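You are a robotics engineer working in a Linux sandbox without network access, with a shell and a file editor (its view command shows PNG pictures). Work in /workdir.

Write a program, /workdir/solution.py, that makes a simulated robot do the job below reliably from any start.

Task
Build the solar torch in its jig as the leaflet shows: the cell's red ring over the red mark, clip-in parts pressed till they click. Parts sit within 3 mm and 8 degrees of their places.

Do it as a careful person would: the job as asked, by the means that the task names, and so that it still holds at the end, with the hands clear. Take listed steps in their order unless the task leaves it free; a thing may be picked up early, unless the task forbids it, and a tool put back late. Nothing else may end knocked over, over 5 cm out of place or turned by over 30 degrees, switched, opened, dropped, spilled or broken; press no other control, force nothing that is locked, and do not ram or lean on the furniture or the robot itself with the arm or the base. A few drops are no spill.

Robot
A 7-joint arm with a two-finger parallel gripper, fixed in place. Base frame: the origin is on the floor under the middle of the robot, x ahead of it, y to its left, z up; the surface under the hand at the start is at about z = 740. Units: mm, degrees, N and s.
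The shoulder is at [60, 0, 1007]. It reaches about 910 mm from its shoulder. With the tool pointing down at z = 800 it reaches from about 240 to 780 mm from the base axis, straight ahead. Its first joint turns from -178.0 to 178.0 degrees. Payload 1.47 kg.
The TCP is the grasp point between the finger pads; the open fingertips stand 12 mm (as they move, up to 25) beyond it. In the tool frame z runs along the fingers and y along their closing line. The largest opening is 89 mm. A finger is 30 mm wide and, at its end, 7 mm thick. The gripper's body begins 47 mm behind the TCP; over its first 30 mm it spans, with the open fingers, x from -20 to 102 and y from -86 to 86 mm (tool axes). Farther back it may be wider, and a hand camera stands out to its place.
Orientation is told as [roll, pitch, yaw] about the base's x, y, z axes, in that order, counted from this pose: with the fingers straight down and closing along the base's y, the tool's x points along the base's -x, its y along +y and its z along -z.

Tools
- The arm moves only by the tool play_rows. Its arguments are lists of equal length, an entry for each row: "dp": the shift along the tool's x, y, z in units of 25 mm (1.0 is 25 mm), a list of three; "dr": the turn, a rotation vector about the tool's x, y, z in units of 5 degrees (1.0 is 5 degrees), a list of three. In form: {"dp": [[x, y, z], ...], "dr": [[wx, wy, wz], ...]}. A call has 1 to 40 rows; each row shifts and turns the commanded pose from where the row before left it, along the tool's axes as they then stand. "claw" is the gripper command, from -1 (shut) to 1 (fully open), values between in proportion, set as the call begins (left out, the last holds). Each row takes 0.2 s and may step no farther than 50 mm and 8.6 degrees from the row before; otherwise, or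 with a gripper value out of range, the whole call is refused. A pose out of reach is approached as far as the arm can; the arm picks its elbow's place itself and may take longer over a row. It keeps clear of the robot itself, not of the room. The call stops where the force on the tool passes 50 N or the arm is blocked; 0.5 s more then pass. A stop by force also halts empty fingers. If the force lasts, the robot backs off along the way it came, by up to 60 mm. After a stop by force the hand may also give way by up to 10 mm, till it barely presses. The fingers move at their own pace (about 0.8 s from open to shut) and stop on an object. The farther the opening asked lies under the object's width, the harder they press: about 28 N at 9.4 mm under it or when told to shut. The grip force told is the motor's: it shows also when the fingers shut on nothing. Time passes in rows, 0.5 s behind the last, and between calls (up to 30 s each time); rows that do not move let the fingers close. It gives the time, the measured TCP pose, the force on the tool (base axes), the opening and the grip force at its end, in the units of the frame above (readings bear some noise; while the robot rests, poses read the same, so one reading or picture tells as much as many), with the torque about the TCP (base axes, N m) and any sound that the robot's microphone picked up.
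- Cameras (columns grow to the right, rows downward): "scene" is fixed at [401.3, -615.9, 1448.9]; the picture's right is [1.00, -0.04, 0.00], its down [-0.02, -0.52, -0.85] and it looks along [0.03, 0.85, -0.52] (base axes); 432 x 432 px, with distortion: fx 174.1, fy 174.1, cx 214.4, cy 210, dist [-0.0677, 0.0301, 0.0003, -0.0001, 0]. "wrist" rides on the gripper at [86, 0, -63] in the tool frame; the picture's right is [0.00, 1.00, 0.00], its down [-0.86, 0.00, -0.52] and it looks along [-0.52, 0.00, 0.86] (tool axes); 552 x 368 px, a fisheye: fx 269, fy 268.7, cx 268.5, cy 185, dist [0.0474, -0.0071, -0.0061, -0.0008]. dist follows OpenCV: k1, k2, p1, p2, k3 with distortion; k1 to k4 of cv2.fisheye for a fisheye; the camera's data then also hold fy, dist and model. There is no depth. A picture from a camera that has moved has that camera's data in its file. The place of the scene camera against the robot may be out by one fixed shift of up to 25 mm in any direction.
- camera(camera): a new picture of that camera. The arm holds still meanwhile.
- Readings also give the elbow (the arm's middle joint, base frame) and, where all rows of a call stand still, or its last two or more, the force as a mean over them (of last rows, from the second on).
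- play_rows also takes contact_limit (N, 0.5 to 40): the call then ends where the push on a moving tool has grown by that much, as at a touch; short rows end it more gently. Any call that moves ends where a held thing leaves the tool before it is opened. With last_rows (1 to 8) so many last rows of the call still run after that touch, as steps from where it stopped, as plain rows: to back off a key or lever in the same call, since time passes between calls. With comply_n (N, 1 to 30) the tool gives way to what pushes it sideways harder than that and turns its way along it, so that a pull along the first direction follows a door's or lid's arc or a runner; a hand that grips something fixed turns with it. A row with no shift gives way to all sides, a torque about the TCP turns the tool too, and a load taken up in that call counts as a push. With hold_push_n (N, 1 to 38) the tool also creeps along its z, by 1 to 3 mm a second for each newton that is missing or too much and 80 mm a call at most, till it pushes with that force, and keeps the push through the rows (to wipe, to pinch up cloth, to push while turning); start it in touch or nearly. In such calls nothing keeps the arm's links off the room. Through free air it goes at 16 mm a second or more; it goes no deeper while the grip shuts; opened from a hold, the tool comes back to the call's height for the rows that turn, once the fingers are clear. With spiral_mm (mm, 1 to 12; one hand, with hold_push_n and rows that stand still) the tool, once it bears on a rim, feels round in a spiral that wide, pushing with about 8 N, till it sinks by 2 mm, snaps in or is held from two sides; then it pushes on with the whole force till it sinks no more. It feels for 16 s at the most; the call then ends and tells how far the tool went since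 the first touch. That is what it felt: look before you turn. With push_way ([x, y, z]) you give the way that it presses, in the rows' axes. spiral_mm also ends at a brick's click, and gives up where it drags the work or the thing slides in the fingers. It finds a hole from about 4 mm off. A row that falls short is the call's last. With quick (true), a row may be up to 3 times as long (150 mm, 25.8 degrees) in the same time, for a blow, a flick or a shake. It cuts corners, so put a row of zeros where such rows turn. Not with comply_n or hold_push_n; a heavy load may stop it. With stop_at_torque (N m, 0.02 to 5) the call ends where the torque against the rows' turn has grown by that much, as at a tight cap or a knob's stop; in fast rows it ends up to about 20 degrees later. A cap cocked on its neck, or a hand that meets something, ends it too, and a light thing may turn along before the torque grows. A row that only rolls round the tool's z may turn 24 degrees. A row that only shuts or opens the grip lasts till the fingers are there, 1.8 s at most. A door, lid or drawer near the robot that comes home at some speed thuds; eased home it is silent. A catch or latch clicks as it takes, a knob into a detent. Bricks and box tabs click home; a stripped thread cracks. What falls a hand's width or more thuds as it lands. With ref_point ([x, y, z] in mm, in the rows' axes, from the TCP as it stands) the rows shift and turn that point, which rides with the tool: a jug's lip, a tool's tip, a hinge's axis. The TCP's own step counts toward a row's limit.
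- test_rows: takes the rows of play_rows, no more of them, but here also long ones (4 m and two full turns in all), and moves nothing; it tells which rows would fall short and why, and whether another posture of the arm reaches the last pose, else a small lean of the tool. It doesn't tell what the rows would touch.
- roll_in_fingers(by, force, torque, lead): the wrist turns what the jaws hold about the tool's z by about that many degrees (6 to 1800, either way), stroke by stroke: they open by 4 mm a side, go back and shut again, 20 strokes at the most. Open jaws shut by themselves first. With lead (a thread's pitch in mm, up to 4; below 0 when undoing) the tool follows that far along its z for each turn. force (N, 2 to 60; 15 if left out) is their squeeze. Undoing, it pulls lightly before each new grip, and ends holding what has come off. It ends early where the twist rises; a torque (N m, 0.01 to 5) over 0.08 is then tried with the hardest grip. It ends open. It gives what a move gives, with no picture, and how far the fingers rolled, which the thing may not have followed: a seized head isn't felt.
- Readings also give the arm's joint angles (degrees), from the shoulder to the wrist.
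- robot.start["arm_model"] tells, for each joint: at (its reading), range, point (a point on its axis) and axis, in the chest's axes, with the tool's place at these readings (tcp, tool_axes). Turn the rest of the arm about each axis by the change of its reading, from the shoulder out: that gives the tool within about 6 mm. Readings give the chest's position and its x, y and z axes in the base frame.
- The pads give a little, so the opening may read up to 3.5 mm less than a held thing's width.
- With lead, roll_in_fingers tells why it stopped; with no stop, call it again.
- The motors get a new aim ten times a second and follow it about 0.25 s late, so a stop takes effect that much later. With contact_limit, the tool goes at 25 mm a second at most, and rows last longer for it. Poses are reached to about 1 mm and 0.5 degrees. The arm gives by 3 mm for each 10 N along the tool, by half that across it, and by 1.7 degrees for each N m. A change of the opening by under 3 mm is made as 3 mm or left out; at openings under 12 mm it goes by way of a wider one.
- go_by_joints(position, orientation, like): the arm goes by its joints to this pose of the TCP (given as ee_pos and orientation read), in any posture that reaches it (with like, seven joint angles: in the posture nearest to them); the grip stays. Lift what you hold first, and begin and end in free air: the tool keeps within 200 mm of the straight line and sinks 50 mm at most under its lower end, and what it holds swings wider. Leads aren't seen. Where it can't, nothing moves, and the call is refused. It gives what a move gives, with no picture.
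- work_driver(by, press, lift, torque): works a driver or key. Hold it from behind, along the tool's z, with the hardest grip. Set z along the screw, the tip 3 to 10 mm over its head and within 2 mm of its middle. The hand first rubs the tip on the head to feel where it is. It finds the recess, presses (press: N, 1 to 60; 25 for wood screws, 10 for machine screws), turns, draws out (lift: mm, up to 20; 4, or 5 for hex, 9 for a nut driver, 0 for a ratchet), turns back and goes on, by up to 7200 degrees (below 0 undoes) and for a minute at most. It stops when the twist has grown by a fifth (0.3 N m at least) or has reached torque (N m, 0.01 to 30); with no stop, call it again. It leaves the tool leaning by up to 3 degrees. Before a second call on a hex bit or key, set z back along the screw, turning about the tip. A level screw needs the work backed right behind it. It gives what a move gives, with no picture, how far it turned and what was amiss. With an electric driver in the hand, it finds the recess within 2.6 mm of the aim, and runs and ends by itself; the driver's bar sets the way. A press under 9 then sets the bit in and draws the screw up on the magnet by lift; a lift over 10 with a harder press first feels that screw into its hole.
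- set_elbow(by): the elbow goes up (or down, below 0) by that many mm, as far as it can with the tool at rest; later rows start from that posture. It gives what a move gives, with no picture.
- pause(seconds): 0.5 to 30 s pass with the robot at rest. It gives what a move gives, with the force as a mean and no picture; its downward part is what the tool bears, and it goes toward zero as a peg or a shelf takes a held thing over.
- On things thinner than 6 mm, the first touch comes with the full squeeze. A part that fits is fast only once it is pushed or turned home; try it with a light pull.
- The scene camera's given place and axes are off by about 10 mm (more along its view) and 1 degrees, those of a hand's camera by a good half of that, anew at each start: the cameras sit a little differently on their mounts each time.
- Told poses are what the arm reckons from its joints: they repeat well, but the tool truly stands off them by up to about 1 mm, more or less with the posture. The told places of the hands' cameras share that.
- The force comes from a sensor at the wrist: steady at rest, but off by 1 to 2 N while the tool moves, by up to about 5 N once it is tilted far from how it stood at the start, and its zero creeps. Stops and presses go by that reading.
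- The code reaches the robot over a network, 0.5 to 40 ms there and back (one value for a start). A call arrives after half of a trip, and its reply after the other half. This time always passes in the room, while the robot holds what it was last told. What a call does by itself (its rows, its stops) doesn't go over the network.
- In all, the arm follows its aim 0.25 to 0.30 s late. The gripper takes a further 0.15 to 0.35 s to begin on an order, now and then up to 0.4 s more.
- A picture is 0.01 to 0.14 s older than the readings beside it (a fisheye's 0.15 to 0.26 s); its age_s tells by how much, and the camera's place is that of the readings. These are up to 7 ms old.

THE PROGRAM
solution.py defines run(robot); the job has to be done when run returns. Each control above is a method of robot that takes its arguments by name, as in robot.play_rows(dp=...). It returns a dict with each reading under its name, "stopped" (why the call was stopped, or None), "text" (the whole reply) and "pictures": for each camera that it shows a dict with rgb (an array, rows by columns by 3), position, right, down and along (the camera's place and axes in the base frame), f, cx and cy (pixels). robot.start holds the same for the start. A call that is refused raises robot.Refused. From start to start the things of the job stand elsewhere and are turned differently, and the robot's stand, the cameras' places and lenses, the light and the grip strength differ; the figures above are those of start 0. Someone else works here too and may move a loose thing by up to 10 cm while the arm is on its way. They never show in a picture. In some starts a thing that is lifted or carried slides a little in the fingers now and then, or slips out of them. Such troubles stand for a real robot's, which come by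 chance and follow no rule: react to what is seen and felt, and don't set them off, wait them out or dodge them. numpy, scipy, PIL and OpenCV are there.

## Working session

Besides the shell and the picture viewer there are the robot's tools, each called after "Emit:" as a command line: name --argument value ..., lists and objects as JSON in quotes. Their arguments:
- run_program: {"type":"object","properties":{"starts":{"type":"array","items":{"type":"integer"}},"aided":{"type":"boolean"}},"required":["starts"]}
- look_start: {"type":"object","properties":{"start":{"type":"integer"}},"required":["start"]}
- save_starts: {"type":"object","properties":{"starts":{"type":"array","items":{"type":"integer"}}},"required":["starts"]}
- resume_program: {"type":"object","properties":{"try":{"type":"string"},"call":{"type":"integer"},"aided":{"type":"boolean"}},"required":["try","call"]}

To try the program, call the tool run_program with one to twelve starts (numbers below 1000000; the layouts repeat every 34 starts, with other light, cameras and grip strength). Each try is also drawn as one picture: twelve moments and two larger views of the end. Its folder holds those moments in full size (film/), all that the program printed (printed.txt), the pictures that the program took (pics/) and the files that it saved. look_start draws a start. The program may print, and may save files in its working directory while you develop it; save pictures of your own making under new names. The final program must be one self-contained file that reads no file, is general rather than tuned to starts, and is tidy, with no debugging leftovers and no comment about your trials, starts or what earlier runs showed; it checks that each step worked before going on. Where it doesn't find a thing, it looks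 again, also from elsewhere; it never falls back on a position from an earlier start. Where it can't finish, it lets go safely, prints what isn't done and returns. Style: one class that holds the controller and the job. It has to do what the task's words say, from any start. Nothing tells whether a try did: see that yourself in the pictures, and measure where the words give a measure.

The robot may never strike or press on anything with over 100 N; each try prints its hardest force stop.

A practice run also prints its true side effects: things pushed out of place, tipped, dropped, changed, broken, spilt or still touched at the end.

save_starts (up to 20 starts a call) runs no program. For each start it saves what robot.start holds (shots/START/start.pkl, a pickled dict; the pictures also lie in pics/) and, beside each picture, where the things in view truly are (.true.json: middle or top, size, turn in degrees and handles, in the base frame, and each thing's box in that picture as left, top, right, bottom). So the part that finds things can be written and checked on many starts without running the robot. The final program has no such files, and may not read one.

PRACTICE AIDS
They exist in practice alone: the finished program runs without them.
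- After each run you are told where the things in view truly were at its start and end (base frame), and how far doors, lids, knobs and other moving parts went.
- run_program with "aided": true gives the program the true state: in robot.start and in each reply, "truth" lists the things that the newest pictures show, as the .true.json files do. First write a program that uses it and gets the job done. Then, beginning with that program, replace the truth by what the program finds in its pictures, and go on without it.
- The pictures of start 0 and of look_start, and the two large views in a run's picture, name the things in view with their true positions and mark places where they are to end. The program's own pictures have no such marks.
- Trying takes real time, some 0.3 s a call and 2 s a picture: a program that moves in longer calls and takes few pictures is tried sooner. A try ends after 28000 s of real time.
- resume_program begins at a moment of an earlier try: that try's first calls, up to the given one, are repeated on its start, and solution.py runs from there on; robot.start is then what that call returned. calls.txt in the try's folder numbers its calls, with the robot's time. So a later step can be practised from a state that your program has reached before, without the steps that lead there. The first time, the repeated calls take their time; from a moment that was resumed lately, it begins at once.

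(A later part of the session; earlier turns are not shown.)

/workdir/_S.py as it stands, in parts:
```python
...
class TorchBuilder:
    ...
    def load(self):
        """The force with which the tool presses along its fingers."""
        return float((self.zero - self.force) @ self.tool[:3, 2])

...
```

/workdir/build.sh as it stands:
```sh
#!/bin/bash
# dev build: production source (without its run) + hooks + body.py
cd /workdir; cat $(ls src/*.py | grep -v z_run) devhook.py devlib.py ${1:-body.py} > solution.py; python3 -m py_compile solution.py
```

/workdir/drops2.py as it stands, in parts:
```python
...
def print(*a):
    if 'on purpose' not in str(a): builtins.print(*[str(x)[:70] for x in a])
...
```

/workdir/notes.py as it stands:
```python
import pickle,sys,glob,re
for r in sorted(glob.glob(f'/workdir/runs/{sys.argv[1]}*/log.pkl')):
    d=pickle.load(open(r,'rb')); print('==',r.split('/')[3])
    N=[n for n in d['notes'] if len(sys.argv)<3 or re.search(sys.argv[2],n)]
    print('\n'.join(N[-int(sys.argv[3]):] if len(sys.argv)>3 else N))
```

Emit:
resume_program --try "067_start207" --call 577 --aided true

```text
start 207: the program ran to its end; ended at 3635 s after 934 calls; force stops 0; side effects: none; picture: runs/068_start207/film.png
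truly, at the start (base frame, mm): green torch shell middle [384.0, -478.0, 751.0], turned -86.0 degrees; switch board middle [169.0, -634.0, 769.0], turned 178.0 degrees; reflector cup middle [194.0, -448.0, 753.0], turned 4.0 degrees; torch lens middle [60.0, -622.0, 766.0], turned 178.0 degrees; torch cell middle [240.0, -591.0, 758.0], turned -2.0 degrees; yellow torch shell middle [-30.0, -625.0, 753.0], turned -75.0 degrees; narrow solar panel middle [238.0, -638.0, 764.0], turned 178.0 degrees; push button middle [109.0, -542.0, 753.0], turned -78.0 degrees; lantern globe middle [568.0, -472.0, 777.0], turned 180.0 degrees; mirror disc middle [486.0, -472.0, 748.0], turned -180.0 degrees; lamp core middle [643.0, -472.0, 759.0], turned -172.0 degrees; light bar middle [504.0, -567.0, 769.0], turned -180.0 degrees; light bar middle [546.0, -567.0, 769.0], turned -180.0 degrees; light bar middle [588.0, -567.0, 769.0], turned -180.0 degrees; light bar holder middle [567.0, -567.0, 749.0], turned -180.0 degrees; light bar middle [630.0, -567.0, 769.0], turned -180.0 degrees
truly, at the end (base frame, mm): green torch shell middle [178.0, -508.0, 768.0], turned -180.0 degrees; yellow torch shell middle [178.0, -508.0, 793.0], turned -180.0 degrees; narrow solar panel middle [215.0, -508.0, 799.0], turned -180.0 degrees; push button middle [269.0, -391.0, 745.0], turned 12.0 degrees; torch parts holder middle [164.0, -614.0, 759.0], turned 178.0 degrees; torch leaflet middle [80.0, -824.0, 873.0], turned 180.0 degrees; mirror disc middle [486.0, -472.0, 748.0], turned -180.0 degrees; capacitor middle [-130.0, -612.0, 765.0], turned -180.0 degrees; light bar middle [504.0, -567.0, 769.0], turned -180.0 degrees; thumb bolt middle [501.0, -673.0, 814.0], turned -180.0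 degrees; grey terminal block middle [-179.0, -557.0, 755.0], turned 180.0 degrees; component holder middle [-180.0, -557.0, 746.0], turned -180.0 degrees; light bar middle [546.0, -567.0, 769.0], turned -180.0 degrees; capacitor middle [-180.0, -612.0, 765.0], turned 0.0 degrees; lantern globe middle [568.0, -472.0, 777.0], turned 180.0 degrees; light bar holder middle [567.0, -567.0, 749.0], turned -180.0 degrees
Trying again: the fingers did not get hold of the solar panel.
Trying again: the solar panel is no longer where it was.
Trying again: the fingers did not get hold of the solar panel.
Trying again: the solar panel is no longer where it was.
Trying again: the fingers did not get hold of the solar panel.
Trying again: the fingers did not get hold of the solar panel.
Trying again: the fingers have no room at the solar panel.
Trying again: the fingers did not get hold of the solar panel.
Trying again: the fingers have no room at the solar panel.
Trying again: the fingers have no room at the solar panel.
OK solar panel
```

Emit:
resume_program --try "067_start225" --call 590 --aided true

```text
start 225: the program ran to its end; ended at 1447 s after 61 calls; force stops 0; side effects: none; picture: runs/069_start225/film.png
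truly, at the start (base frame, mm): green torch shell middle [393.0, -569.0, 751.0], turned -107.0 degrees; switch board middle [173.0, -643.0, 769.0], turned 175.0 degrees; reflector cup middle [51.0, -558.0, 753.0], turned 170.0 degrees; torch lens middle [65.0, -625.0, 766.0], turned 175.0 degrees; torch cell middle [247.0, -605.0, 758.0], turned -5.0 degrees; yellow torch shell middle [-37.0, -614.0, 753.0], turned -97.0 degrees; narrow solar panel middle [243.0, -651.0, 764.0], turned 175.0 degrees; push button middle [109.0, -641.0, 760.0], turned -115.0 degrees; blue terminal block middle [-129.0, -502.0, 755.0], turned 180.0 degrees; relay middle [-130.0, -557.0, 761.0], turned 180.0 degrees; yellow fuse middle [-179.0, -502.0, 755.0], turned 180.0 degrees; capacitor middle [-130.0, -612.0, 765.0], turned -180.0 degrees; grey terminal block middle [-179.0, -557.0, 755.0], turned 180.0 degrees; torch parts holder middle [170.0, -622.0, 759.0], turned 175.0 degrees; component holder middle [-180.0, -557.0, 746.0], turned -180.0 degrees; green terminal block middle [-230.0, -502.0, 755.0], turned 0.0 degrees
truly, at the end (base frame, mm): yellow torch shell middle [178.0, -508.0, 793.0], turned 180.0 degrees; narrow solar panel middle [103.0, -558.0, 753.0], turned 170.0 degrees; push button middle [109.0, -642.0, 760.0], turned -115.0 degrees; torch parts holder middle [170.0, -623.0, 759.0], turned 175.0 degrees; mirror disc middle [486.0, -472.0, 748.0], turned -180.0 degrees; light bar middle [504.0, -567.0, 769.0], turned -180.0 degrees; thumb bolt middle [501.0, -673.0, 814.0], turned -180.0 degrees; torch leaflet middle [147.0, -825.0, 873.0], turned -177.0 degrees; light bar middle [546.0, -567.0, 769.0], turned -180.0 degrees; lantern globe middle [568.0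, -472.0, 777.0], turned 180.0 degrees; thumb bolt middle [553.0, -673.0, 814.0], turned -180.0 degrees; light bar holder middle [567.0, -567.0, 749.0], turned -180.0 degrees; blue terminal block middle [-129.0, -502.0, 755.0], turned 180.0 degrees; relay middle [-130.0, -557.0, 761.0], turned 180.0 degrees; light bar middle [588.0, -567.0, 769.0], turned -180.0 degrees; capacitor middle [-130.0, -612.0, 765.0], turned -180.0 degrees
Trying again: a pose is out of reach.
Trying again: a pose is out of reach.
Trying again: a pose is out of reach.
Trying again: a pose is out of reach.
Trying again: a pose is out of reach.
Trying again: a pose is out of reach.
Trying again: a pose is out of reach.
Trying again: a pose is out of reach.
Trying again: a pose is out of reach.
Trying again: a pose is out of reach.
Trying again: a pose is out of reach.
Trying again: a pose is out of reach.
FAILED a step failed again and again
```

Emit:
resume_program --try "067_start222" --call 371 --aided true

```text
start 222: the program ran to its end; ended at 1148 s after 140 calls; force stops 0; side effects: none; picture: runs/070_start222/film.png
truly, at the start (base frame, mm): green torch shell middle [534.0, 248.0, 751.0], turned -3.0 degrees; switch board middle [697.0, 74.0, 769.0], turned -87.0 degrees; reflector cup middle [567.0, 105.0, 761.0], turned -110.0 degrees; torch lens middle [693.0, -35.0, 766.0], turned -87.0 degrees; torch cell middle [649.0, 142.0, 758.0], turned 93.0 degrees; yellow torch shell middle [521.0, -119.0, 753.0], turned -17.0 degrees; narrow solar panel middle [696.0, 144.0, 764.0], turned -87.0 degrees; mirror disc middle [522.0, 386.0, 748.0], turned -90.0 degrees; lantern globe middle [522.0, 468.0, 777.0], turned -90.0 degrees; light bar middle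 [617.0, 405.0, 769.0], turned -90.0 degrees; thumb bolt middle [723.0, 402.0, 814.0], turned -90.0 degrees; light bar middle [617.0, 447.0, 769.0], turned -90.0 degrees; torch parts holder middle [677.0, 68.0, 759.0], turned -87.0 degrees
truly, at the end (base frame, mm): green torch shell middle [557.0, 77.0, 768.0], turned -89.0 degrees; switch board middle [557.0, 62.0, 786.0], turned -89.0 degrees; reflector cup middle [558.0, 21.0, 780.0], turned -90.0 degrees; torch lens middle [558.0, 2.0, 780.0], turned 90.0 degrees; torch cell middle [557.0, 117.0, 774.0], turned -89.0 degrees; yellow torch shell middle [521.0, -119.0, 753.0], turned -17.0 degrees; narrow solar panel middle [695.0, 144.0, 764.0], turned -87.0 degrees; push button middle [679.0, 301.0, 745.0], turned -151.0 degrees; torch parts holder middle [677.0, 68.0, 759.0], turned -87.0 degrees; torch leaflet middle [868.0, 98.0, 873.0], turned -86.0 degrees; mirror disc middle [522.0, 386.0, 748.0], turned -90.0 degrees; relay middle [607.0, -229.0, 761.0], turned -90.0 degrees; capacitor middle [662.0, -229.0, 765.0], turned -90.0 degrees; light bar middle [617.0, 405.0, 769.0], turned -90.0 degrees; thumb bolt middle [723.0, 402.0, 814.0], turned -90.0 degrees; component holder middle [607.0, -279.0, 746.0], turned -90.0 degrees
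OK lens
```

```bash
cd /workdir && python3 notes.py 069 | cut -c1-130 | head -14; python3 - <<'EOF'
import pickle
d=pickle.load(open('runs/069_start225/log.pkl','rb'))
for n,k,kw,r in d['trace'][-19:]:
    if 'ee_pos' in r: print(n,k[:4],kw,r['ee_pos'],r['orientation'],r['joint angles'],r['stopped'], [l[:150] for l in r['text'].split('\n') if 'reach' in l][:1] if n%4==0 else '')
    else: print(n,k,str(r)[:100])
EOF
python3 notes.py 062 'out of reach' | cut -c1-80 | tr '\n' ';'
```

```text
== 069_start225
597 looked solar panel 0.5 (74.4 52.9 13.0 y-10.2 p-0.3 r89.9)
609 looked solar panel 0.33 (77.5 48.2 28.3 y-169.2 p-50.7 r63.8)
615 looked solar panel 0.51 (74.3 53.0 12.7 y169.8 p0.3 r-90.0)
621 looked solar panel 0.29 (407.2 56.2 28.9 y157.4 p-40.4 r97.5)
627 looked solar panel 0.45 (73.5 49.8 18.0 y-10.1 p-1.1 r-88.8)
633 looked solar panel 0.53 (73.7 50.0 12.6 y-10.3 p0.1 r-90.1)
640 !! Miss a pose is out of reach
641 !! Miss a pose is out of reach
642 !! Miss a pose is out of reach
643 !! Miss a pose is out of reach
644 !! Miss a pose is out of reach
645 !! Miss a pose is out of reach
646 !! Miss a pose is out of reach
626 play {} [220.5, -511.3, 860.0] [0.1, -0.2, -25.1] [-79.4, 19.5, 7.3, 110.3, -2.9, 50.3, 134.4] None 
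628 play {} [108.9, -558.3, 861.5] [-0.2, 0.2, -25.4] [-89.1, 23.6, 4.7, 103.9, -2.7, 52.5, 122.3] None []
630 play {} [103.8, -550.9, 859.4] [-0.1, 0.2, 89.8] [-105.7, 23.9, 22.7, 106.0, -11.3, 52.1, 12.3] None 
632 play {} [98.8, -559.5, 859.9] [0.0, 0.0, -155.0] [-122.9, 30.9, 43.0, 102.8, -24.9, 56.2, -94.7] None []
634 play {} [-12.1, -419.0, 954.8] [0.1, 17.7, 89.5] [-134.5, -22.4, 32.6, 143.3, 23.9, 40.5, -27.8] None 
636 play {} [178.0, -418.4, 953.3] [0.1, 18.2, 89.8] [-128.8, -28.7, 54.1, 141.4, 28.1, 41.2, -3.4] None []
638 play {} [367.9, -420.0, 954.9] [-0.2, 18.0, 90.0] [-146.5, -27.1, 89.7, 121.6, 23.7, 45.3, 21.9] None 
640 play {} [236.7, -489.9, 907.3] [-7.5, 4.9, 31.9] [-175.3, -47.4, 92.1, 116.2, 53.2, 62.4, 43.0] None ['out of reach, approached as far as the arm can: row 10 (row 10: joint 1 at its end (1 is at the shoulder); short by 10.0 mm and 3.0 degrees)']
641 play {} [236.2, -490.1, 909.3] [-7.6, 4.9, 33.8] [-175.3, -46.7, 92.1, 116.3, 52.9, 62.2, 41.0] None 
642 play {} [234.4, -489.0, 909.8] [-7.5, 4.9, 35.3] [-175.1, -46.1, 91.9, 116.6, 52.6, 62.0, 39.4] None 
643 play {} [234.4, -488.9, 911.1] [-7.3, 4.8, 37.1] [-175.3, -45.6, 92.0, 116.5, 52.1, 62.2, 37.8] None 
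644 play {} [232.9, -489.5, 912.4] [-7.1, 5.1, 39.0] [-175.3, -45.1, 92.0, 116.5, 51.7, 62.0, 36.0] None ['out of reach, approached as far as the arm can: row 2 (row 2: joint 1 at its end (1 is at the shoulder); short by 7.0 mm and 5.0 degrees)']
645 play {} [232.6, -489.1, 913.9] [-6.8, 5.1, 40.7] [-175.4, -44.7, 92.0, 116.3, 51.1, 62.2, 34.6] None 
646 play {} [231.6, -488.1, 914.8] [-6.6, 5.6, 42.3] [-175.0, -44.4, 91.8, 116.6, 50.6, 61.9, 33.2] None 
647 play {} [230.6, -488.3, 916.0] [-6.2, 5.3, 43.8] [-175.6, -43.9, 92.1, 116.1, 50.0, 62.4, 31.9] None 
648 play {} [229.8, -488.0, 917.1] [-6.1, 5.3, 45.6] [-175.6, -42.1, 92.6, 116.3, 48.4, 61.5, 30.9] None ['out of reach, approached as far as the arm can: row 2 (row 2: joint 1 at its end (1 is at the shoulder); short by 7.0 mm and 5.0 degrees)']
649 play {} [229.0, -487.8, 918.7] [-6.1, 5.3, 47.1] [-175.5, -41.5, 92.5, 116.4, 48.1, 61.3, 29.4] None 
650 play {} [228.8, -487.9, 919.9] [-5.8, 5.7, 49.1] [-175.3, -41.2, 92.5, 116.4, 47.5, 61.1, 27.7] None 
651 play {} [227.3, -487.2, 920.9] [-5.8, 5.7, 50.6] [-175.1, -40.6, 92.3, 116.7, 47.2, 61.0, 26.2] None 
== 062_start194;;== 062_start195;;== 062_start196;509 !! Miss a pose is out of reach;611 !! Miss a pose is out of reach;728 !! Miss a pose is out of reach;== 062_start197;825 !! Miss a pose is out of reach;== 062_start198;630 !! Miss a pose is out of reach;== 062_start199;;
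```

```bash
cd /workdir && cat > body.py <<'EOF'
def run(robot):
    print(robot.start['joint angles'],robot.start['elbow'])
    for by in (300,300):
        r=robot.set_elbow(by=by); print(r['joint angles'],r['elbow'],r['ee_pos'],r['orientation'],r['time'],r['text'][:150].split('\n')[0])
EOF
./build.sh body.py
```

```text
(no output)
```

Emit:
resume_program --try "069_start225" --call 61 --aided true

```text
start 225: the program ran to its end; ended at 143 s after 2 calls; force stops 0; side effects: none; picture: runs/071_start225/film.png
truly, at the start (base frame, mm): green torch shell middle [393.0, -569.0, 751.0], turned -107.0 degrees; switch board middle [173.0, -643.0, 769.0], turned 175.0 degrees; reflector cup middle [51.0, -558.0, 753.0], turned 170.0 degrees; torch lens middle [65.0, -625.0, 766.0], turned 175.0 degrees; torch cell middle [247.0, -605.0, 758.0], turned -5.0 degrees; yellow torch shell middle [-37.0, -614.0, 753.0], turned -97.0 degrees; narrow solar panel middle [243.0, -651.0, 764.0], turned 175.0 degrees; push button middle [109.0, -641.0, 760.0], turned -115.0 degrees; blue terminal block middle [-129.0, -502.0, 755.0], turned 180.0 degrees; relay middle [-130.0, -557.0, 761.0], turned 180.0 degrees; yellow fuse middle [-179.0, -502.0, 755.0], turned 180.0 degrees; capacitor middle [-130.0, -612.0, 765.0], turned -180.0 degrees; grey terminal block middle [-179.0, -557.0, 755.0], turned 180.0 degrees; torch parts holder middle [170.0, -622.0, 759.0], turned 175.0 degrees; component holder middle [-180.0, -557.0, 746.0], turned -180.0 degrees; green terminal block middle [-230.0, -502.0, 755.0], turned 0.0 degrees
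truly, at the end (base frame, mm): green torch shell middle [393.0, -569.0, 751.0], turned -107.0 degrees; switch board middle [173.0, -643.0, 769.0], turned 175.0 degrees; reflector cup middle [167.0, -395.0, 753.0], turned 0.0 degrees; torch lens middle [65.0, -625.0, 766.0], turned 175.0 degrees; torch cell middle [247.0, -605.0, 758.0], turned -5.0 degrees; yellow torch shell middle [-37.0, -614.0, 753.0], turned -97.0 degrees; narrow solar panel middle [243.0, -651.0, 764.0], turned 175.0 degrees; push button middle [109.0, -641.0, 760.0], turned -115.0 degrees; torch parts holder middle [170.0, -622.0, 759.0], turned 175.0 degrees; mirror disc middle [486.0, -472.0, 748.0], turned -180.0 degrees; torch leaflet middle [147.0, -825.0, 873.0], turned -177.0 degrees; light bar middle [504.0, -567.0, 769.0], turned -180.0 degrees; thumb bolt middle [501.0, -673.0, 814.0], turned -180.0 degrees; blue terminal block middle [-129.0, -502.0, 755.0], turned 180.0 degrees; relay middle [-130.0, -557.0, 761.0], turned 180.0 degrees; capacitor middle [-130.0, -612.0, 765.0], turned -180.0 degrees
[-77.8, 18.0, 3.8, 112.6, -1.7, 49.5, 107.1] [92.9, -136.0, 1270.0]
[-77.8, 18.0, 3.8, 112.6, -1.7, 49.5, 107.1] [92.9, -136.0, 1270.0] [202.0, -507.6, 859.5] [-0.1, 0.1, -0.2] 141.9 time: 141.9
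[-77.8, 18.0, 3.8, 112.6, -1.7, 49.5, 107.1] [92.9, -136.0, 1270.0] [202.0, -507.6, 859.5] [-0.1, 0.1, -0.2] 142.7 time: 142.7
```

Emit:
resume_program --try "069_start225" --call 651 --aided true

```text
start 225: the program ran to its end; ended at 1448 s after 2 calls; force stops 0; side effects: none; picture: runs/072_start225/film.png
truly, at the start (base frame, mm): green torch shell middle [393.0, -569.0, 751.0], turned -107.0 degrees; switch board middle [173.0, -643.0, 769.0], turned 175.0 degrees; reflector cup middle [51.0, -558.0, 753.0], turned 170.0 degrees; torch lens middle [65.0, -625.0, 766.0], turned 175.0 degrees; torch cell middle [247.0, -605.0, 758.0], turned -5.0 degrees; yellow torch shell middle [-37.0, -614.0, 753.0], turned -97.0 degrees; narrow solar panel middle [243.0, -651.0, 764.0], turned 175.0 degrees; push button middle [109.0, -641.0, 760.0], turned -115.0 degrees; blue terminal block middle [-129.0, -502.0, 755.0], turned 180.0 degrees; relay middle [-130.0, -557.0, 761.0], turned 180.0 degrees; yellow fuse middle [-179.0, -502.0, 755.0], turned 180.0 degrees; capacitor middle [-130.0, -612.0, 765.0], turned -180.0 degrees; grey terminal block middle [-179.0, -557.0, 755.0], turned 180.0 degrees; torch parts holder middle [170.0, -622.0, 759.0], turned 175.0 degrees; component holder middle [-180.0, -557.0, 746.0], turned -180.0 degrees; green terminal block middle [-230.0, -502.0, 755.0], turned 0.0 degrees
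truly, at the end (base frame, mm): yellow torch shell middle [178.0, -508.0, 793.0], turned 180.0 degrees; narrow solar panel middle [103.0, -558.0, 753.0], turned 170.0 degrees; push button middle [109.0, -642.0, 760.0], turned -115.0 degrees; torch parts holder middle [170.0, -623.0, 759.0], turned 175.0 degrees; mirror disc middle [486.0, -472.0, 748.0], turned -180.0 degrees; light bar middle [504.0, -567.0, 769.0], turned -180.0 degrees; thumb bolt middle [501.0, -673.0, 814.0], turned -180.0 degrees; torch leaflet middle [147.0, -825.0, 873.0], turned -177.0 degrees; light bar middle [546.0, -567.0, 769.0], turned -180.0 degrees; lantern globe middle [568.0, -472.0, 777.0], turned 180.0 degrees; thumb bolt middle [553.0, -673.0, 814.0], turned -180.0 degrees; light bar holder middle [567.0, -567.0, 749.0], turned -180.0 degrees; blue terminal block middle [-129.0, -502.0, 755.0], turned 180.0 degrees; relay middle [-130.0, -557.0, 761.0], turned 180.0 degrees; light bar middle [588.0, -567.0, 769.0], turned -180.0 degrees; capacitor middle [-130.0, -612.0, 765.0], turned -180.0 degrees
[-175.1, -40.6, 92.3, 116.7, 47.2, 61.0, 26.2] [256.1, -36.1, 1227.8]
[-175.1, -40.6, 92.3, 116.7, 47.2, 61.0, 26.2] [256.1, -36.1, 1227.8] [227.7, -487.2, 921.0] [-5.8, 5.7, 50.6] 1447.5 time: 1447.5
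[-175.1, -40.6, 92.3, 116.7, 47.2, 61.0, 26.2] [256.1, -36.1, 1227.8] [227.7, -487.2, 921.0] [-5.8, 5.7, 50.6] 1448.3 time: 1448.3
```

```bash
cd /workdir && ls && cat src/d_ctrl.py
```

```text
_S.py
__pycache__
b1011.py
ba.py
bench
bench.py
body.py
build.sh
cand.py
cand_lens.pk
col.py
cs.py
dev.py
devhook.py
devlib.py
drops.py
drops2.py
dropview.py
ed.py
explib.py
final.py
final_063.py
full.py
geo.py
lk.py
margins.py
meas.py
mkbench.py
mkfinal.py
mont.py
near.py
notes.py
o1.txt
o2.txt
oor.py
p.out
pics
post.py
refine.py
refl_true.pkl
res.py
runs
seg.sh
shots
show.py
sl.py
slips.py
solution.py
src
src_bak_033
src_bak_037
src_bak_048
src_bak_051
src_bak_054
src_bak_056
src_bak_062
st.py
st2.py
start0
survey_body.txt
t1.py
t10.py
t11.py
t12.py
t13.py
t14.py
t15.py
t16.py
t17.py
t18.py
t19.py
t2.py
t20.py
t21.py
t22.py
t23.py
t24.pk
t24.py
t25.pk
t25.py
t26.py
t27.py
t28.py
t29.py
t3.py
t30.py
t31.py
t32.py
t33.py
t34.py
t35.py
t36.py
t37.py
t38.py
t39.py
t4.py
t40.py
t41.py
t42.py
t43.py
t5.py
t6.py
t7.py
t8.py
t9.py
tr.py
two.py
unused.py
v
verify.py


class Trouble(Exception):
    """A step that can't be finished."""


class Miss(Trouble):
    """Something went wrong that may be put right by trying again."""


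class TorchBuilder:
    """Moves the arm, finds the parts and puts the torch together."""

    def __init__(self, robot):
        self.robot = robot
        self.mount = CAMERA.copy()
        self.table = 740.0
        self.opening = OPEN
        self.zero = np.zeros(3)
        self.snaps = 0
        self.where = {}
        self.taken, self.astray, self.done, self.failed = set(), set(), [], []
        self.holding = None
        self.vacant = []
        self.read(robot.start)
        self.aim = self.tool.copy()

    # ------------------------------------------------------------------------------- the arm

    def note(self, *words):
        pass

    def read(self, reply):
        self.reply = reply
        attitude = Rotation.from_euler("xyz", reply["orientation"], degrees=True).as_matrix()
        self.tool = pose(reply["ee_pos"], rotation=attitude @ DOWN)
        self.gap = reply["finger_gap"]
        self.snaps += any(sound in str(reply.get("heard")) for sound in ("snap", "click"))
        self.force = np.array(reply.get("mean force", reply["force"]), float)
        return reply

    def rows(self, path):
        steps = [inverse(a) @ b for a, b in zip([self.aim] + path, path)]
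        return {"dp": [(step[:3, 3] / 25).tolist() for step in steps],
                "dr": [(turn_vector(step[:3, :3]) / 5).tolist() for step in steps]}

    def play(self, path, rest=0, **options):
        """Takes the tool through a list of poses, a row each, and then rests for some rows."""
        path = list(path)
        path += [path[-1] if path else self.aim] * rest
        for first in range(0, len(path), 40):
            chunk = path[first:first + 40]
            reply = self.read(self.robot.play_rows(**self.rows(chunk), **options))
            if reply["stopped"] or "out of reach" in reply["text"]:
                self.aim = self.tool.copy()
                return False
            self.aim = chunk[-1].copy()
        return True

    def path_to(self, goal, step=40.0, start=None):
        """Rows along a straight line; the hand turns the way round that its last joint allows."""
        start, goal = self.aim if start is None else within_reach(start), within_reach(goal)
        (yaw, lean), (goal_yaw, goal_lean) = yaw_and_lean(start), yaw_and_lean(goal)
        way = goal[:3, 3] - start[:3, 3]
        swing = wrap(goal_yaw - yaw)
        if abs(swing) > 25:
            bearing = wrap(azimuth(goal[:3, 3]) - azimuth(start[:3, 3]))
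            swing += 360 * round((bearing - wrist_angle(goal) + wrist_angle(start) - swing) / 360)
        angle = abs(swing) + np.linalg.norm(goal_lean - lean)
        count = int(max(1, np.ceil(np.linalg.norm(way) / step), np.ceil(angle / 8)))
        shares = np.arange(1, count + 1) / count
        return [pose(start[:3, 3] + way * s,
                     rotation=turn(lean + (goal_lean - lean) * s) @ turn([0, 0, yaw + swing * s]) @ DOWN)
                for s in shares]

    def run_through(self, path):
        """Moves through free air and comes to rest."""
        if not self.play(path, 3):
            raise Miss(str(self.reply["stopped"] or "a pose is out of reach"))
        self.aim = self.tool.copy()

    def move(self, goal, step=40.0):
        self.run_through(self.path_to(goal, step))

    def passes(self, path):
        """Whether the hand keeps clear of the leaflet at these poses."""
        if "leaflet" not in self.where:
            return True
        leaflet = gather([(LEAFLET.bulk, self.where["leaflet"])])
        hand_bodies = gather([(gripper(self.opening), pose())])
        return all(distance(leaflet, hand_bodies, step) > 8 for step in path)

    def travel(self, goal, step=40.0):
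        """Goes to a pose at a height that clears everything on the bench."""
        height, held = CLEAR_HEIGHT, self.holding
        for rung in self.path_to(goal, step) if held is not None else ():
            height = max(height, TALLEST + rung[2, 3] - lowest(PARTS[held.name].figure.bulk, rung @ held.frame))
        for level in self.table + height + np.array([0, 40, 80, 120, 160]):
            start, end = (shift(z=max(0, level - frame[2, 3])) @ frame for frame in (self.aim, goal))
            path = self.path_to(end, step, start)
            if self.passes(path[:-1]):
                break
        self.run_through(self.path_to(start, 20) + path + self.path_to(goal, 20, end))

    def align(self, goal, tolerance=0.3, tries=5):
        """Corrects the tool's pose till it reads as asked; a small detour frees the sticking joints."""
        goal = within_reach(goal)
        for count in range(tries):
            miss = inverse(goal) @ self.tool
            errors = *miss[:2, 3], miss[2, 3] / 2, *turn_vector(miss[:3, :3])
            if np.abs(errors).max() < tolerance * (1 + 0.15 * count):
                break
            detour = goal @ pose((1.2, 1.2, -2.0), 0.8)
            self.run_through(self.path_to(detour) + [detour, goal])

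    def feel(self, goal, limit=3.0, step=1.0):
        """Goes slowly to a pose; tells whether something was met on the way."""
        met = not self.play(self.path_to(goal, step), 2, contact_limit=limit)
        if met:
            self.play([], 3)
        else:
            self.aim = self.tool.copy()
        return met

    def touch(self, goal):
        """Comes down with shut fingers onto what is expected at a pose; tells how much higher it was met."""
        goal = easier(goal)
        self.set_gap(0)
        self.travel(shift(z=20) @ goal)
        self.align(shift(z=20) @ goal, 0.5, 3)
        self.zero = self.force.copy()
        self.feel(shift(z=-4) @ goal)
        return self.tool[2, 3] - goal[2, 3]

    def press(self, limit):
        """Presses straight down, harder and harder, till something snaps; then takes the load off.

        Returns how far the tool has sunk.
        """
        start, spot, snaps = self.aim, self.tool[:3, 3], self.snaps
        for force in np.arange(6, limit + 1, 5):
            done = self.snaps > snaps
            step = (spot - self.tool[:3, 3]) * [1, 1, 0] - (force - self.load()) * (SAG * UP + DRIFT * outward(spot))
            if not self.play(self.path_to(shift(*step) @ self.aim, 1.5), 2) or done:
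                break
        height = self.tool[2, 3] + 0.03 * self.load()
        self.move(shift(z=height + 0.5 - spot[2]) @ start, 2)
        return spot[2] - height

    def load(self):
        """The force with which the tool presses along its fingers."""
        return float((self.zero - self.force) @ self.tool[:3, 2])

    def swing_to(self, goal):
        """Goes by the joints to an upright pose, in the posture with the elbow up."""
        like = [azimuth(goal[:3, 3]), 0, 0, 100, 0, 80, wrist_angle(goal)]
        try:
            self.read(self.robot.go_by_joints(position=goal[:3, 3].tolist(), like=like,
                                              orientation=[0.0, 0.0, yaw_and_lean(goal)[0]]))
            self.aim = self.tool.copy()
        except self.robot.Refused:
            self.move(goal)

    def mind_elbow(self):
        """Brings the elbow back up, high over the jig, if it has wandered to one side."""
        if abs(self.reply["joint angles"][2]) > 30:
            goal = self.jig @ hand((0, -20, 200), -90)
            self.travel(goal)
            self.swing_to(goal)

    def set_gap(self, gap):
        if gap != self.opening:
            self.opening = gap
            self.play([], 1, claw=float(np.clip(2 * gap / OPEN - 1, -1, 1)))

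    # ---------------------------------------------------------------------------- the camera

    def look(self):
        """A picture of the wrist camera; the arm has to be at rest."""
        picture = self.robot.camera(camera="wrist")["pictures"]["wrist"]
        return self.wrist_view(picture, self.tool[:3, 3], self.gap)

    def wrist_view(self, picture, position, gap):
        view = self.plain_view(picture)
        view.tool = pose(position, rotation=view.pose[:3, :3] @ CAMERA[:3, :3].T)
        view.pose = view.tool @ self.mount
        view.gap = gap
        view.hand = fingers(gap, 1.5)
        view.lit[np.linalg.norm(np.dstack(np.meshgrid(*map(np.arange, view.lit.shape[::-1]))) - view.centre,
                                axis=2) > 1.05 * view.focal[0]] = 0
        view.clear = view.lit.copy()
        for body in fingers(gap, 5.0).solids:
            outline = cv2.convexHull(pixels(view, apply(view.tool, body.corners)).astype(np.int32))
            cv2.fillConvexPoly(view.clear, outline, 0.0)
        return view

    @staticmethod
    def plain_view(picture):
        rgb = np.asarray(picture["rgb"], np.float32)
        axes = np.array([picture["right"], picture["down"], picture["along"]], float).T
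        lit = np.zeros(rgb.shape[:2], np.float32)
        lit[5:-5, 5:-5] = 1
        return SimpleNamespace(rgb=rgb, lit=lit, clear=lit, cues={}, covers={},
                               dist=picture.get("dist", (0, 0, 0, 0)),
                               pose=pose(picture["position"], rotation=Rotation.from_matrix(axes).as_matrix()),
                               focal=np.array([picture["f"], picture.get("fy", picture["f"])]),
                               centre=np.array([picture["cx"], picture["cy"]]),
                               fisheye=picture.get("model") == "fisheye")

    def fit(self, views, targets, reaches=(6, 4, 2.5, 2), others=(), calibrate=False):
        """Moves figures till their edges match the pictures.

        A target has a figure, a frame and a slack: how far it may shift along and turn about a gauge's axes.
        A held target's frame counts from the tool. With calibrate, the camera's mount is fitted too.
        Each target gets its new frame and a score: the share of its edges that were found.
        """
        slack = np.concatenate([t.slack for t in targets] + [np.array([8, 8, 8, 1.5, 1.5, 1.5]) * calibrate])
        free = np.flatnonzero(slack)
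        starts, mount = [t.frame for t in targets], self.mount

        def frames(state):
            moves = [pose(part[:3], rotation=turn(part[3:])) for part in state.reshape(-1, 6)]
            moved = [t.gauge @ move @ inverse(t.gauge) @ start for t, move, start in zip(targets, moves, starts)]
            return moved, mount @ moves[-1]

        def misses(state, traces):
            placed, camera = frames(state)
            out = []
            for k, view, trace in traces:
                relative = inverse(camera if targets[k].held else view.tool @ camera) @ placed[k]
                out.append(((project(view, apply(relative, trace[:, :3])) - trace[:, 3:5]) * trace[:, 5:7]).sum(1))
            return np.concatenate(out)

        state = np.zeros(len(slack))
        for reach in reaches:
            placed, camera = frames(state)
            traces = []
            for view in views:
                view.pose = view.tool @ camera
                for k, target in enumerate(targets):
                    frame = view.tool @ placed[k] if target.held else placed[k]
                    traces.append((k, view, trace_edges(target.figure, frame, view, reach,
                                                        [*others, (view.hand, view.tool)])))
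            weight = np.concatenate([trace[:, 7] for _, _, trace in traces])
            for scale in (reach / 2, reach / 3, reach / 4):
                miss = misses(state, traces)
                slope = np.column_stack([(misses(state + 0.01 * np.eye(len(state))[i], traces) - miss) / 0.01
                                         for i in free])
                trust = 0.25 * weight / (1 + (miss / scale) ** 2) ** 2
                prior = 1 / slack[free] ** 2
                state[free] -= np.linalg.solve(slope.T @ (slope * trust[:, None]) + np.diag(prior),
                                               slope.T @ (trust * miss) + prior * state[free])
        placed, self.mount = frames(state)
        matched = weight * (np.abs(misses(state, traces)) < 0.9)
        owner = np.concatenate([np.full(len(trace), k) for k, _, trace in traces])
        points = np.vstack([trace[:, :3] for _, _, trace in traces])
        for view in views:
            view.pose = view.tool @ self.mount
        for k, target in enumerate(targets):
            target.frame = placed[k]
            target.points, target.matched = points[owner == k], matched[owner == k]
            target.score = target.share = target.matched.sum() / max(20, len(target.matched))
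            target.per_view = np.split(target.matched, np.cumsum([len(t) for j, _, t in traces if j == k])[:-1])
        return targets[0]

    @staticmethod
    def target(figure, frame, slack, gauge=None, held=False):
        gauge = pose(frame[:3, 3]) if gauge is None else gauge
        return SimpleNamespace(figure=figure, frame=frame, slack=np.array(slack, float), gauge=gauge, held=held)
```

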